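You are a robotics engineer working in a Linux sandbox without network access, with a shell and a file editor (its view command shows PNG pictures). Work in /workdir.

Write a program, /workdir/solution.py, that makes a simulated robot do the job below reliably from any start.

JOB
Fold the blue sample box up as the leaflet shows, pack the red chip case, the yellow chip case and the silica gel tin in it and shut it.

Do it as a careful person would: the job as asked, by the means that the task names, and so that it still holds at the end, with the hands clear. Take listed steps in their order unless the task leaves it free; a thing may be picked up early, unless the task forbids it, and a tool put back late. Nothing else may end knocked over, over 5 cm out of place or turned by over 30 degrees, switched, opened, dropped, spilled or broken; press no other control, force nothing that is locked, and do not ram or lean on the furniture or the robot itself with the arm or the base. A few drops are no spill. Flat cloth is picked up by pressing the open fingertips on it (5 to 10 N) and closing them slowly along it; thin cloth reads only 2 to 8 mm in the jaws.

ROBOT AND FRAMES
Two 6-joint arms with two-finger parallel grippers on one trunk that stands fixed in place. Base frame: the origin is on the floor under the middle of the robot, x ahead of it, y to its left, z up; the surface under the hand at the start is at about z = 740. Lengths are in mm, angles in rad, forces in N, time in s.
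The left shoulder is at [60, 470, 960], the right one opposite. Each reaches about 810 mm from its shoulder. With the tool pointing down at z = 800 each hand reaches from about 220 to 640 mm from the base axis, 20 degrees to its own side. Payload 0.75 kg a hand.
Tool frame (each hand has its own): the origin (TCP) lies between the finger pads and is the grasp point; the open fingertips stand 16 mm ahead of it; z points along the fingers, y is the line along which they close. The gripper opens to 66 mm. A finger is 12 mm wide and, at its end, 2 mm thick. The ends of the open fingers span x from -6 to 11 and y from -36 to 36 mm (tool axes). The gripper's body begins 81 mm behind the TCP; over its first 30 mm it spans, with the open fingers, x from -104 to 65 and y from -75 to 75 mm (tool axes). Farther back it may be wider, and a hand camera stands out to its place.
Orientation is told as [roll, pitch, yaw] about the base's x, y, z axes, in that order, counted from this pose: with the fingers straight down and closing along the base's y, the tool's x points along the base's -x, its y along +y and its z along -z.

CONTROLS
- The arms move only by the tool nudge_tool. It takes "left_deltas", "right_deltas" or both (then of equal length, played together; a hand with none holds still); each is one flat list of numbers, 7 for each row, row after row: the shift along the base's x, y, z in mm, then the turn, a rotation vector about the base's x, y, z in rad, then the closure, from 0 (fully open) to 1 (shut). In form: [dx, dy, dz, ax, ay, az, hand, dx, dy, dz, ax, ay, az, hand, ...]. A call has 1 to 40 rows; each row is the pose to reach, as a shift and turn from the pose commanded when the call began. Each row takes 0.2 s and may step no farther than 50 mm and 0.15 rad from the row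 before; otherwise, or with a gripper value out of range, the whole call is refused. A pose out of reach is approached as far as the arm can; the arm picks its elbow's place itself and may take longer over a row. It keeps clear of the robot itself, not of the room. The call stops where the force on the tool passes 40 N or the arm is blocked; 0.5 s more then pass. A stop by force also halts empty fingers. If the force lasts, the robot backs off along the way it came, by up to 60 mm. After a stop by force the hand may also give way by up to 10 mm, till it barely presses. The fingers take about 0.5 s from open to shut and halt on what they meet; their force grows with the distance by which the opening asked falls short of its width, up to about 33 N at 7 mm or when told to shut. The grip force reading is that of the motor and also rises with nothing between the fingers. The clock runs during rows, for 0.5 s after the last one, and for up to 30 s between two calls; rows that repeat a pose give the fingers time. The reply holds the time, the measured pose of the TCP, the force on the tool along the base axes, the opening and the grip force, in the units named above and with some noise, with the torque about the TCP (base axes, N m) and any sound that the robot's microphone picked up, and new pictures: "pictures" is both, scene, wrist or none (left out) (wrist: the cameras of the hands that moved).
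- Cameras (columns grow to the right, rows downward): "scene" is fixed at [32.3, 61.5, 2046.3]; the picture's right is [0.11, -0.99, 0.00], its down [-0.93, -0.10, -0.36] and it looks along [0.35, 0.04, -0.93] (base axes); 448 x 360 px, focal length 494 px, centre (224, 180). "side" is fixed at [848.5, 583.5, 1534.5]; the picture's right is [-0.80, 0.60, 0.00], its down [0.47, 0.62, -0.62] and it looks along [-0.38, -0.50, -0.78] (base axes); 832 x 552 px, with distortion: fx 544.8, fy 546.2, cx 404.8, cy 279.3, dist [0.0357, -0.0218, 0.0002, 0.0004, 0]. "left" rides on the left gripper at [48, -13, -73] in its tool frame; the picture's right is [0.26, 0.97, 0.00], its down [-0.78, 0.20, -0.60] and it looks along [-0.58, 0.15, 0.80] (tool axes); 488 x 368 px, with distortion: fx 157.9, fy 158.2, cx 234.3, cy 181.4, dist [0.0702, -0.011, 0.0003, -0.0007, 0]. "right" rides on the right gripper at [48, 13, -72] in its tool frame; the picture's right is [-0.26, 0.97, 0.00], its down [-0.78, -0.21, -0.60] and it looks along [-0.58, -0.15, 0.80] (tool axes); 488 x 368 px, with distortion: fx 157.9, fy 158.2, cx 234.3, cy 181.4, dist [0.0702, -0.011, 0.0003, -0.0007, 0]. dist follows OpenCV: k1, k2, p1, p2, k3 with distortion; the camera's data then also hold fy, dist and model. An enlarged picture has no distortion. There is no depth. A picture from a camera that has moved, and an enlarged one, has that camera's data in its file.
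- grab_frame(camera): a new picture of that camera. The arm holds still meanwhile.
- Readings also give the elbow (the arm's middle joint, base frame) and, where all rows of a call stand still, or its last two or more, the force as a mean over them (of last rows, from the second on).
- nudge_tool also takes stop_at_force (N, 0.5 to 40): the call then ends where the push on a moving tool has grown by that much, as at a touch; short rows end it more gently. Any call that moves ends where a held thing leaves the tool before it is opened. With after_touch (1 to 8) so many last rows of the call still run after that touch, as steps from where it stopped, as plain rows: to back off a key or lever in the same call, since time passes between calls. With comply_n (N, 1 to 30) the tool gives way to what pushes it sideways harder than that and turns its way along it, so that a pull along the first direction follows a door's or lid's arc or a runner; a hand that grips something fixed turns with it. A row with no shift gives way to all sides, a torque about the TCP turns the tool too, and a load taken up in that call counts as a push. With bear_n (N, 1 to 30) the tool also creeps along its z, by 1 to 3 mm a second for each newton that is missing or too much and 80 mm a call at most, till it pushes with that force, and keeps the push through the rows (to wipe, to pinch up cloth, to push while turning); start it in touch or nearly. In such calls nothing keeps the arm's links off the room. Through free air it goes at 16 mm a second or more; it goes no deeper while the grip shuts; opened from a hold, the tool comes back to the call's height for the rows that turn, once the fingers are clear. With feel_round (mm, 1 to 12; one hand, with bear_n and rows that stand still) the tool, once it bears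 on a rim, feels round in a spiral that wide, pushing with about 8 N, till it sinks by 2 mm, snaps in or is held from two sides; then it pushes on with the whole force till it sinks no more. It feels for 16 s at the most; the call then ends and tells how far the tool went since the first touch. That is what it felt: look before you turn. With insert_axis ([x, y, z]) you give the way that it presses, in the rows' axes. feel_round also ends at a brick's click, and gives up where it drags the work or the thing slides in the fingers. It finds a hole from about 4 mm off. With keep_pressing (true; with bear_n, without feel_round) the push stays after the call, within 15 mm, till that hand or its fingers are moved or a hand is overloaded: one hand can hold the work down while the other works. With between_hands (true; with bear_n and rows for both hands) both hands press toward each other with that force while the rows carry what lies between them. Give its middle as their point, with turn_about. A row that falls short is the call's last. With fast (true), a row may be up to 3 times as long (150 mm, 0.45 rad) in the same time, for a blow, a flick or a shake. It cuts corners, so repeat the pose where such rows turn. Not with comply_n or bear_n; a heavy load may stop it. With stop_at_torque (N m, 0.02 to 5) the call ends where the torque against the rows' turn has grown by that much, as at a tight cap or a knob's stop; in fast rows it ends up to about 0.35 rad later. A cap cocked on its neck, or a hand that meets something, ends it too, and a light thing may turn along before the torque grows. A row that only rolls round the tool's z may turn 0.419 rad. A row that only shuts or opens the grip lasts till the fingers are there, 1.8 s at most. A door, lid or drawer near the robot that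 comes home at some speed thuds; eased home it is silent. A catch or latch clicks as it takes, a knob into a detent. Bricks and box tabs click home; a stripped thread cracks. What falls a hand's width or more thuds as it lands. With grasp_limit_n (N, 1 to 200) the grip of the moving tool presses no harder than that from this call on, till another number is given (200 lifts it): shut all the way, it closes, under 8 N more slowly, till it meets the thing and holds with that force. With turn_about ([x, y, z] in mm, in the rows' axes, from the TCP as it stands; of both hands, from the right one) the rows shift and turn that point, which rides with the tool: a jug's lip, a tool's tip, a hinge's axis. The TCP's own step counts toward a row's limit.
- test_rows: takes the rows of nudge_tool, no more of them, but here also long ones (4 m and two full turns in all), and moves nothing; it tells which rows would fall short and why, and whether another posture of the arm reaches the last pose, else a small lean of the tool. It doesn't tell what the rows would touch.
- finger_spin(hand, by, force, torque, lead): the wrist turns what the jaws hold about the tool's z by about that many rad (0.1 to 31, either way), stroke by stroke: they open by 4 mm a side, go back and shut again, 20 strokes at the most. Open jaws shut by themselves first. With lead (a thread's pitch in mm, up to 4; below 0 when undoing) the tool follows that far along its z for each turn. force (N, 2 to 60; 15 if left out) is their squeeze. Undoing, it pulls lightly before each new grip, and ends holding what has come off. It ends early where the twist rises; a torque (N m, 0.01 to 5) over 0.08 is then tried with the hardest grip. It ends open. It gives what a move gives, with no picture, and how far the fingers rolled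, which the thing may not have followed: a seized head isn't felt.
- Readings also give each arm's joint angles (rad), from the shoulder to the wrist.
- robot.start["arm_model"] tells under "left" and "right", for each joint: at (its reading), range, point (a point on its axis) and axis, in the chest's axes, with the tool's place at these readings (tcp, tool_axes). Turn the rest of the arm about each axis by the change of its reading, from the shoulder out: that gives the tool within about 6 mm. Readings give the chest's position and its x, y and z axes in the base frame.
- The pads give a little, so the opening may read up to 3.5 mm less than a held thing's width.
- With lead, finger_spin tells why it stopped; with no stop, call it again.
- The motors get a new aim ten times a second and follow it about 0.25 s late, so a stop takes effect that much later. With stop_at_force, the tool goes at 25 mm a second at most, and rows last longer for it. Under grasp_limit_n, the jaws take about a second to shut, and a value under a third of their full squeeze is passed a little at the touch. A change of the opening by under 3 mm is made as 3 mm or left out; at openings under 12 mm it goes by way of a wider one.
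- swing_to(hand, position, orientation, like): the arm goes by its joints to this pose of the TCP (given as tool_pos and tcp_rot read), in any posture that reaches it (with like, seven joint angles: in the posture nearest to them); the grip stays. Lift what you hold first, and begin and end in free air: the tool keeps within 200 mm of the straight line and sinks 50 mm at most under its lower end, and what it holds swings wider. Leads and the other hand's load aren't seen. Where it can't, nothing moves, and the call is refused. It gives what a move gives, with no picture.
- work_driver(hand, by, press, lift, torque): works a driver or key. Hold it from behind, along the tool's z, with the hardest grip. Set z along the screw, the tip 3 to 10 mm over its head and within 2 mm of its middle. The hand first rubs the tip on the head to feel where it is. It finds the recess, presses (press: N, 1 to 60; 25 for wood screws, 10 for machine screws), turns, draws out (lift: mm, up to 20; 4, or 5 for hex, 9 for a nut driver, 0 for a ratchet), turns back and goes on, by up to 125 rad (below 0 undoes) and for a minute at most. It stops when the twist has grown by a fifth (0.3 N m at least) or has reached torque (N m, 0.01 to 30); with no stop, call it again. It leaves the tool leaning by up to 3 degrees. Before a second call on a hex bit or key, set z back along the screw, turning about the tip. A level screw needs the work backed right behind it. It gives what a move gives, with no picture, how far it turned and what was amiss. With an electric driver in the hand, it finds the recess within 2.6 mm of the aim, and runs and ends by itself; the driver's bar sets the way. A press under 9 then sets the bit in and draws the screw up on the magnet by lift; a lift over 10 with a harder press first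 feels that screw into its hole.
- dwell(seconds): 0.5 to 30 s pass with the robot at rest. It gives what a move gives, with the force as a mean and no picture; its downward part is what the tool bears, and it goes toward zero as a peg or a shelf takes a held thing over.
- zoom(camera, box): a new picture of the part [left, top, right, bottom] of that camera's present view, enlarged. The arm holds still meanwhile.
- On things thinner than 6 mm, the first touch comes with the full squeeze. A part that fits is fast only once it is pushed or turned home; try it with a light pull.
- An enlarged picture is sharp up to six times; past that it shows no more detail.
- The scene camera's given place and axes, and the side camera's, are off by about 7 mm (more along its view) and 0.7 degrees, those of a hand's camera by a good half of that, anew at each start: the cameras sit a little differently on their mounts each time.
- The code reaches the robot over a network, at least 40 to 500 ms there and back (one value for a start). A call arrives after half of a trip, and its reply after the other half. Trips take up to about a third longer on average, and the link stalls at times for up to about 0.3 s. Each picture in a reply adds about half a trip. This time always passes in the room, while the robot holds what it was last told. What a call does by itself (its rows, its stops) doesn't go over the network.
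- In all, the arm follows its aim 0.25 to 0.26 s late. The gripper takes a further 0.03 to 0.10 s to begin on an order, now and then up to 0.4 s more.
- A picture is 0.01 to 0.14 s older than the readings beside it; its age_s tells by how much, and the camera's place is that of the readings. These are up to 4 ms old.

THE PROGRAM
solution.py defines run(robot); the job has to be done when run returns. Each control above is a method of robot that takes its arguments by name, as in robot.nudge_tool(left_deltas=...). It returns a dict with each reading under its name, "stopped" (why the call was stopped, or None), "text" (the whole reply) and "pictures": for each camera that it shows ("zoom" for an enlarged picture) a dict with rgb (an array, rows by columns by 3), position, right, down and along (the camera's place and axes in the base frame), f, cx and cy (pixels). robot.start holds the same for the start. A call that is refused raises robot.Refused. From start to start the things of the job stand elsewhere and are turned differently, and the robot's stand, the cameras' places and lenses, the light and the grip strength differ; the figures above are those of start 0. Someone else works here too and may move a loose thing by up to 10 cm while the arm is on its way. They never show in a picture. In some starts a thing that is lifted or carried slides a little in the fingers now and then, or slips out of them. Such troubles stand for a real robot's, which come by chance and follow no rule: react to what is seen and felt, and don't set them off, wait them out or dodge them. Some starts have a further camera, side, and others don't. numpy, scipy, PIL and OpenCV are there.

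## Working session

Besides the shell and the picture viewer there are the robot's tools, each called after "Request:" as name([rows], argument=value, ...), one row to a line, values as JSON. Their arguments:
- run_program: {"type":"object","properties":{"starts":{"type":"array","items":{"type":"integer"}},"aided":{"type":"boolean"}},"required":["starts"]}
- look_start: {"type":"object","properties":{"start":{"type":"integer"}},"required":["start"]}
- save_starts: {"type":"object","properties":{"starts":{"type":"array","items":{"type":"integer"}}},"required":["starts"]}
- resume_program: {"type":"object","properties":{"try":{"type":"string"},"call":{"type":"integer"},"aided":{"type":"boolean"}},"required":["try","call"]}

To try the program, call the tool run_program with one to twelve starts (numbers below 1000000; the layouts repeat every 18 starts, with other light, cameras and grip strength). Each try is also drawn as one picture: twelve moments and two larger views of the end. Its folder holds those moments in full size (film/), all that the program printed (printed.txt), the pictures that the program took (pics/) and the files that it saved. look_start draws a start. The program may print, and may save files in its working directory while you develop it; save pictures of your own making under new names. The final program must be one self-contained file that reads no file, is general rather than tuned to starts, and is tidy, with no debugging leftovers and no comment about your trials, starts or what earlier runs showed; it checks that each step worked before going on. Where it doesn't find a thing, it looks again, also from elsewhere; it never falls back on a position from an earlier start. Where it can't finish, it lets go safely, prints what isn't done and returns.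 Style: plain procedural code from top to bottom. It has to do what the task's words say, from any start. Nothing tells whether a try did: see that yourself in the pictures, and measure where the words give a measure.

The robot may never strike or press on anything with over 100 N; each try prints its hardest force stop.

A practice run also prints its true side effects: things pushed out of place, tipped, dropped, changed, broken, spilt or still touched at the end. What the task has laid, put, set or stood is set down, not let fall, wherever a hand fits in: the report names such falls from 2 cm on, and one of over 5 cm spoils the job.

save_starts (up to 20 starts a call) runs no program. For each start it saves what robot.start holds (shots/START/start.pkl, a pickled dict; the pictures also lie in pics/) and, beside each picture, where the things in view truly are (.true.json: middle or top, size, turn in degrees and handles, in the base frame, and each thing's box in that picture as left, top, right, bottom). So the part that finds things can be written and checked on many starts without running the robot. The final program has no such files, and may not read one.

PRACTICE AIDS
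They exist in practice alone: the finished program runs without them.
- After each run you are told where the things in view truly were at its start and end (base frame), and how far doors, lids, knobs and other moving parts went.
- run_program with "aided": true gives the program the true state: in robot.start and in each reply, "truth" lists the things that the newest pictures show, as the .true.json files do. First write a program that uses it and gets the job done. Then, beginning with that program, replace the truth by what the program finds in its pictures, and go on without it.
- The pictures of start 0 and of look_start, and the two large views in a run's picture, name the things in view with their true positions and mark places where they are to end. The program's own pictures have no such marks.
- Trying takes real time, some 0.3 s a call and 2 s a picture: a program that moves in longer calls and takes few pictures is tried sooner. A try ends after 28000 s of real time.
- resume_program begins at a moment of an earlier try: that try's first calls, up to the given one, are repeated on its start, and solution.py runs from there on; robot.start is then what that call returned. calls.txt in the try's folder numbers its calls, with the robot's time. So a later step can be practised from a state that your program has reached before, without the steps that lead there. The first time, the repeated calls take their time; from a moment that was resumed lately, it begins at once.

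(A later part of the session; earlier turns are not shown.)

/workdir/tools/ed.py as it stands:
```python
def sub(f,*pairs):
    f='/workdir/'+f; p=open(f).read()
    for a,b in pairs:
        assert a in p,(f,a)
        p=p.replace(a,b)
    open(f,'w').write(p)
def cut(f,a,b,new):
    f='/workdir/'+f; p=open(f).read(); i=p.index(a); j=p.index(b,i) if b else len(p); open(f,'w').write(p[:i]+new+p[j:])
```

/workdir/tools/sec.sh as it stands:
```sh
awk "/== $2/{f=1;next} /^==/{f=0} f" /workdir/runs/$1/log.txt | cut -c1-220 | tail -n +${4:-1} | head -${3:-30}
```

```bash
cd /workdir; tools/sec.sh 056_start3 press_sides 16; grep -v '^  c' runs/056_start3/log.txt | cut -c1-190 | tail -n +3; tools/sec.sh 056_start3 pack_yel 22;  tools/sec.sh 056_start3 pack_sil 26
```

```text
  c106 t258 | l [26,0,6] e[0,0,2] F[0,-6,30] g35.5 | r [-141,-1,19] e[-1,-1,-3] F[-1,0,-1] g0.0 | (382,-10,-139) 
  c108 t263 | r [-54,-2,27] e[-3,-2,-3] F[-8,0,6] g0.0 | (382,-10,-139) s- 142 fe--16 be--16
  c110 t266 | r [-51,-2,23] e[-2,-2,-4] F[-6,-1,10] g0.0 | (382,-10,-139) s- 150 fe--41 be--41
  c112 t269 | r [-50,-1,22] e[-3,-1,-3] F[-6,-2,10] g0.0 | (382,-10,-139) fe--46 be--45
  c114 t274 | r [-131,3,126] e[-1,3,-3] F[1,0,-1] g0.0 | (383,-10,-139) s- 88 fe--22 be--22
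  c116 t281 | l [26,0,130] e[-1,0,0] F[0,-1,0] g35.5 | r [-296,200,224] e[0,1,-1] F[2,1,1] g65.9 | (383,-10,-139) 
  c119 t291 | r [-27,0,6] e[-1,0,2] F[-7,1,27] g34.6 | l [142,2,23] e[2,2,1] F[1,3,-2] g0.0 | (383,-10,-139) 
  c121 t296 | l [55,0,31] e[4,0,0] F[5,3,4] g0.0 | (383,-10,-139) s+ 138 fe+-7 be+-7
  c123 t300 | l [51,0,25] e[3,0,-3] F[8,4,7] g0.0 | (383,-10,-139) s+ 148 fe+-34 be+-34
  c125 t303 | l [47,-2,21] e[0,-2,-5] F[10,5,10] g0.0 | (383,-10,-139) s+ 156 fe+-61 be+-61
  c127 t308 | l [133,0,132] e[3,0,2] F[1,4,0] g0.0 | (383,-10,-139) s+ 91 fe+-34 be+-34
  c129 t314 | r [-29,1,127] e[-2,1,-3] F[-2,0,-1] g34.9 | l [160,-330,225] e[1,2,0] F[1,3,1] g65.9 | (382,-11,-139) 
 look7 t320 (382,-11,-139) s- 88 fe--22 be--22 s+ 91 fe+-34 be+-34 | err 4.6,4.5,-0.2 fe-:+17 be+:+42  cpu3
== fold_front_ears call 131
 look8 t340 (409,-12,-177) s- 88 fe--22 be--22 s+ 90 fe+-34 be+-34 | err 4.1,3.6,0.4 fe-:+17 be+:+42  cpu1
 look9 t408 (413,-10,-178) s- 89 fe- 86 be--22 s+ 90 fe+ 84 be+-34 | err 4.0,4.4,0.0 be+:+42  cpu2
== fold_back_ears call 167
 look10 t475 (414,-11,-178) s- 89 fe- 86 be- 84 s+ 90 fe+ 84 be+ 87 | err 4.7,3.7,0.4  cpu2
== crease_front call 193
 look11 t528 (414,-14,-178) fr+27 s- 88 fe- 86 be- 84 s+ 88 fe+ 84 be+ 87 | err 3.8,4.2,-0.5 top:+4  cpu2
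== roll_front call 214
     heard click, click
 look12 t590 (415,-12,-178) fr+90 top+80 in+99 s- 90 fe- 90 be- 84 s+ 90 fe+ 90 be+ 87 | err 4.3,3.2,-0.5 top:-9  cpu2
== crease_back call 241
 look13 t628 (413,-14,-179) fr+90 top+80 in+99 back+30 s- 92 fe- 90 be- 88 s+ 90 fe+ 90 be+ 86 | err 4.5,3.9,-0.5 be-:-4  cpu1
== crease_flap call 259
 look14 t664 (411,-12,-180) fr+90 top+80 in+99 back+28 flap+53 s- 92 fe- 90 be- 87 s+ 91 fe+ 90 be+ 87 | err 4.6,4.1,-0.1 fe-:-4  cpu2
== crease_wings call 275
 look15 t687 (290,-5,-91) fr+90 top+80 in+99 back+28 flap+53 s- 91 fe- 90 be- 87 s+ 91 fe+ 90 be+ 87 | err 2.6,4.5,0.0 fe-:-4  cpu1
 look16 t715 (287,0,-91) fr+90 top+80 in+99 back+26 flap+53 s- 91 fe- 90 be- 87 w- 49 s+ 91 fe+ 90 be+ 87 w+ 50 | err 3.5,5.1,-0.6 fe-:-4  cpu2
== press_wings call 296
 look17 t785 (289,0,-91) fr+90 top+80 in+99 back+25 flap+53 s- 91 fe- 90 be- 87 w- 91 s+ 91 fe+ 90 be+ 87 w+ 92 | err 3.7,4.7,-0.5 fe-:-4  cpu2
== pack_red call 316
  notice red True 0.92 [ 646.9 -309.    36. ] [647.0, -314.0, 749.0] -55.0 0
  notice red True 0.85 [278.8  48.3  87. ] [276.0, 44.0, 752.0] -2.0 0
 look20 t820 (289,0,-91) fr+90 top+80 in+99 back+25 flap+53 s- 91 fe- 90 be- 87 w- 91 s+ 91 fe+ 90 be+ 87 w+ 92 | err 3.6,4.9,-0.5 fe-:-4  cpu1
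== pack_yel call 333
  notice yel True 0.92 [ 527.2 -391.2   12. ] [527.0, -396.0, 749.0] 102.0 0
Trying to pack the yellow chip case: the yellow chip case is not between the pads. Looking again.
 look22 t844 (289,0,-91) fr+90 top+80 in+99 back+25 flap+53 s- 91 fe- 90 be- 87 w- 91 s+ 91 fe+ 90 be+ 87 w+ 92 | err 3.7,5.0,-0.6 fe-:-4  cpu1
  notice yel True 0.80 [ 570.1 -451.    18. ] [570.0, -462.0, 749.0] 103.0 0
  notice yel True 0.99 [ 573.9 -455.2   12. ] [570.0, -462.0, 749.0] 103.0 0
  notice yel True 0.96 [275.6 -12.2   0. ] [272.0, -16.0, 752.0] 179.0 0
 look26 t883 (289,0,-91) fr+90 top+80 in+99 back+25 flap+53 s- 91 fe- 90 be- 87 w- 91 s+ 91 fe+ 90 be+ 87 w+ 92 | err 3.7,5.1,-0.6 fe-:-4  cpu1
== pack_sil call 368
  notice sil True 0.91 [463.3 308.3   0. ] [459.0, 306.0, 748.0] -4.0 0
     STOP stopped in row 7 (left hand): the held thing left the tool; the commanded pose is now the measured one
Trying to pack the silica gel tin: stopped in row 7 (left hand): the held thing left the tool; the commanded pose is now the measured one. Looking again.
 look28 t909 (289,0,-91) fr+90 top+80 in+99 back+25 flap+53 s- 91 fe- 90 be- 87 w- 91 s+ 91 fe+ 90 be+ 87 w+ 92 | err 3.6,5.2,-0.6 fe-:-4 s+:+4  cpu1
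  notice sil True 0.92 [498.7 305.1   0. ] [495.0, 302.0, 748.0] -5.0 0
  notice sil True 0.91 [499.5 304.8   0. ] [495.0, 302.0, 748.0] -5.0 0
  notice sil True 0.85 [341.5   5.3   0. ] [334.0, 2.0, 751.0] 8.0 0
 look32 t946 (289,0,-91) fr+90 top+80 in+99 back+25 flap+53 s- 91 fe- 90 be- 87 w- 91 s+ 91 fe+ 90 be+ 87 w+ 92 | err 3.7,5.2,-0.6 fe-:-4 s+:+4  cpu1
== shut_lid call 403
 look33 t968 (396,15,-165) fr+90 top+80 in+99 back+25 flap+53 s- 90 fe- 90 be- 84 w- 91 s+ 91 fe+ 90 be+ 87 w+ 92 | err 5.2,4.0,-0.2 fe-:-4  cpu1
 look34 t1032 (390,21,-166) fr+90 top+80 in+99 back+88 lid+95 flap+85 s- 90 fe- 90 be- 90 w- 90 s+ 91 fe+ 90 be+ 90 w+ 91 | err 5.6,-1.5,0.3 back:+4 lid:-4 flap:-26 fe-:-4 be-:-4 be+:-4  cpu
DONE
  c335 t825 | r [-395,228,80] e[-3,-6,0] F[0,-2,0] g65.6 | (289,0,-91) 
  notice yel True 0.92 [ 527.2 -391.2   12. ] [527.0, -396.0, 749.0] 102.0 0
  c337 t829 | r [-392,244,6] e[-3,-2,-1] F[1,3,0] g65.6 | (289,0,-91) 
  c339 t832 | r [-391,243,6] e[-2,-3,-1] F[0,2,-1] g31.4 | (289,0,-91) 
Trying to pack the yellow chip case: the yellow chip case is not between the pads. Looking again.
  c341 t833 | l [346,-15,223] e[1,-1,-1] F[0,3,0] g65.9 | (289,0,-91) 
  c343 t834 | r [-391,239,4] e[-1,-4,-2] F[1,4,-2] g0.0 | (289,0,-91) 
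  c345 t837 | l [353,-21,265] e[1,-3,-3] F[0,1,-1] g65.9 | (289,0,-91) 
  c347 t840 | r [-394,227,46] e[-1,-5,-1] F[0,-2,0] g0.0 | (289,0,-91) 
 look22 t844 (289,0,-91) fr+90 top+80 in+99 back+25 flap+53 s- 91 fe- 90 be- 87 w- 91 s+ 91 fe+ 90 be+ 87 w+ 92 | err 3.7,5.0,-0.6 fe-:-4  cpu1
  c351 t849 | r [-393,232,82] e[-1,-1,2] F[-1,-3,-1] g65.9 | (289,0,-91) 
  notice yel True 0.80 [ 570.1 -451.    18. ] [570.0, -462.0, 749.0] 103.0 0
  c353 t853 | r [-452,278,81] e[1,0,0] F[0,1,0] g65.9 | (289,0,-91) 
  notice yel True 0.99 [ 573.9 -455.2   12. ] [570.0, -462.0, 749.0] 103.0 0
  c355 t857 | r [-453,293,7] e[0,-2,1] F[0,1,0] g65.9 | (289,0,-91) 
  c357 t861 | r [-451,294,6] e[1,-1,0] F[1,0,-1] g49.6 | (289,0,-91) 
  c360 t870 | r [-21,-15,67] e[-2,0,0] F[-4,-1,0] g49.6 | (289,0,-91) 
  c362 t873 | r [-18,-16,9] e[1,-1,1] F[-4,-1,2] g49.6 | (289,0,-91) 
  c364 t875 | r [-18,-17,10] e[0,-1,0] F[-2,-1,-1] g59.8 | (289,0,-91) 
  c366 t879 | r [-27,-17,94] e[2,-1,1] F[3,1,0] g65.6 | (289,0,-91) 
  notice yel True 0.96 [275.6 -12.2   0. ] [272.0, -16.0, 752.0] 179.0 0
 look26 t883 (289,0,-91) fr+90 top+80 in+99 back+25 flap+53 s- 91 fe- 90 be- 87 w- 91 s+ 91 fe+ 90 be+ 87 w+ 92 | err 3.7,5.1,-0.6 fe-:-4  cpu1
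  c370 t888 | l [310,150,82] e[-2,1,1] F[-1,0,-1] g65.9 | (289,0,-91) 
  notice sil True 0.91 [463.3 308.3   0. ] [459.0, 306.0, 748.0] -4.0 0
  c372 t891 | l [308,163,9] e[0,0,2] F[1,-3,-1] g65.9 | (289,0,-91) 
  c374 t895 | l [307,165,9] e[-1,2,2] F[0,1,3] g43.8 | (289,0,-91) 
     STOP stopped in row 7 (left hand): the held thing left the tool; the commanded pose is now the measured one
Trying to pack the silica gel tin: stopped in row 7 (left hand): the held thing left the tool; the commanded pose is now the measured one. Looking again.
  c377 t899 | l [290,143,28] e[1,-1,-2] F[0,0,-1] g0.0 | (289,0,-91) 
  c379 t900 | r [-354,6,224] e[0,0,0] F[1,0,0] g65.6 | (289,0,-91) 
  c381 t903 | l [294,133,70] e[2,-2,-3] F[1,-1,-1] g0.0 | (289,0,-91) 
  c383 t905 | r [-360,3,268] e[0,-1,0] F[0,-2,-2] g65.6 | (289,0,-91) 
 look28 t909 (289,0,-91) fr+90 top+80 in+99 back+25 flap+53 s- 91 fe- 90 be- 87 w- 91 s+ 91 fe+ 90 be+ 87 w+ 92 | err 3.6,5.2,-0.6 fe-:-4 s+:+4  cpu1
  c387 t914 | l [310,148,78] e[0,-2,-2] F[0,-2,-1] g65.9 | (289,0,-91) 
  notice sil True 0.92 [498.7 305.1   0. ] [495.0, 302.0, 748.0] -5.0 0
  c389 t917 | l [309,186,80] e[1,0,0] F[-1,2,1] g65.9 | (289,0,-91) 
  notice sil True 0.91 [499.5 304.8   0. ] [495.0, 302.0, 748.0] -5.0 0
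  c391 t920 | l [305,198,6] e[0,-1,-1] F[-1,0,0] g65.9 | (289,0,-91) 
  c393 t924 | l [305,198,7] e[0,-1,0] F[0,-2,0] g43.8 | (289,0,-91) 
  c395 t931 | l [1,47,67] e[1,-2,-1] F[3,-1,0] g43.8 | (289,0,-91) 
  c397 t935 | l [0,47,8] e[0,-2,-1] F[-2,1,3] g43.8 | (289,0,-91) 
  c399 t937 | l [-1,46,8] e[-1,-1,-1] F[-4,2,-2] g54.7 | (289,0,-91) 
  c401 t940 | l [0,34,89] e[0,-2,-2] F[1,0,-1] g65.6 | (289,0,-91) 
  notice sil True 0.85 [341.5   5.3   0. ] [334.0, 2.0, 751.0] 8.0 0
 look32 t946 (289,0,-91) fr+90 top+80 in+99 back+25 flap+53 s- 91 fe- 90 be- 87 w- 91 s+ 91 fe+ 90 be+ 87 w+ 92 | err 3.7,5.2,-0.6 fe-:-4 s+:+4  cpu1
```

View /workdir/runs/056_start3/film.png

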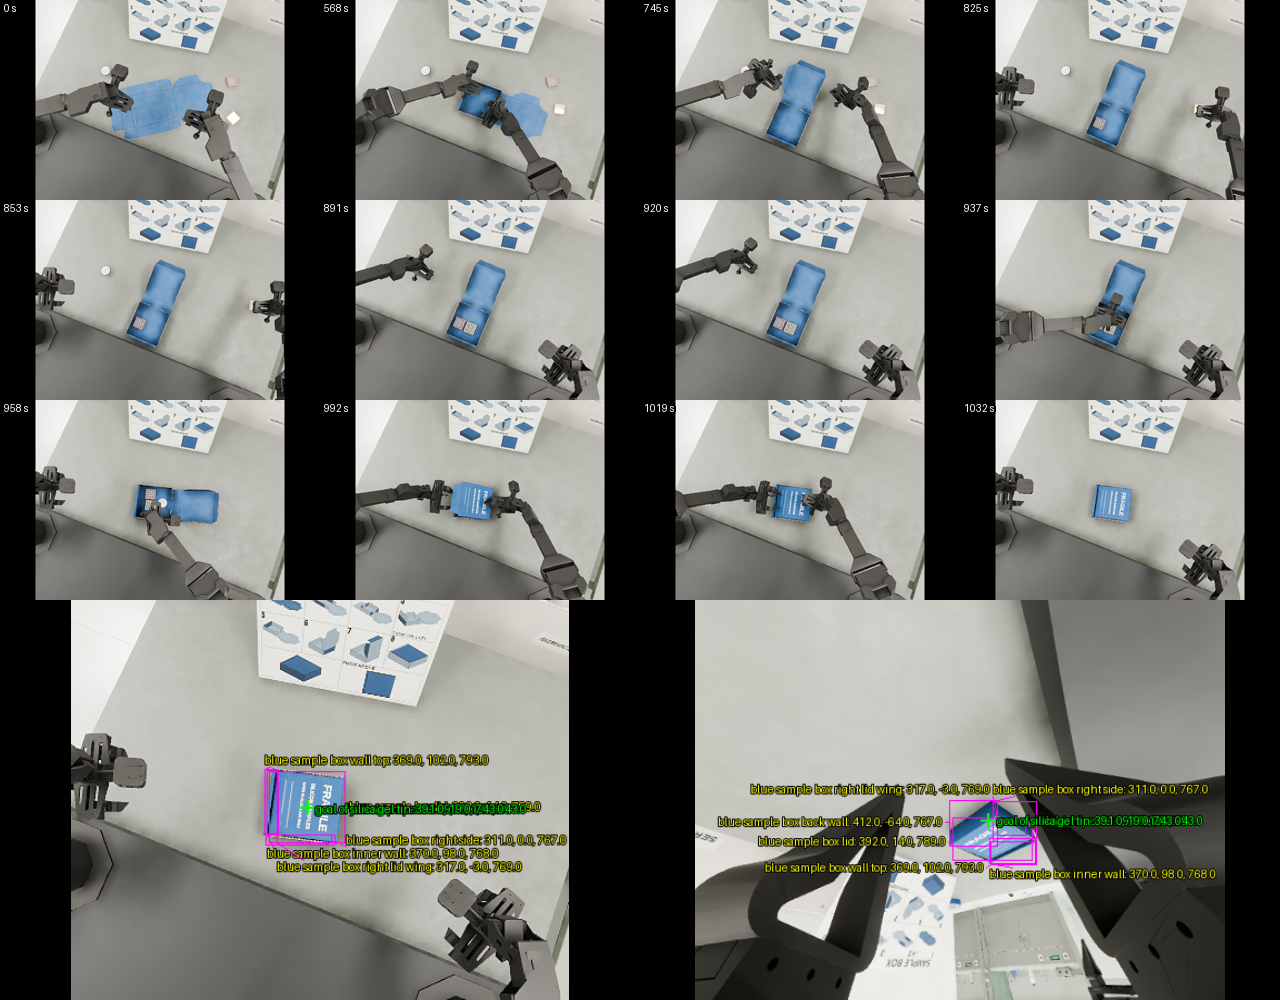

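```bash
cd /workdir && ls && wc -l src/*.py && ls runs | tail -20
```

```text
dev
pics
runs
shots
solution.py
src
start0
tools
view
  326 src/p1.py
  404 src/p2.py
  115 src/p3.py
  101 src/p4.py
  442 src/p5.py
  116 src/p6.py
   77 src/p7.py
  150 src/tail.py
 1731 total
046_start0
047_start0
048_start0
049_start0
050_start0
051_start0
052_start10
052_start11
052_start3
052_start4
052_start7
052_start8
053_start0
053_start3
054_start11
054_start3
054_start4
054_start8
055_start8
056_start3
```

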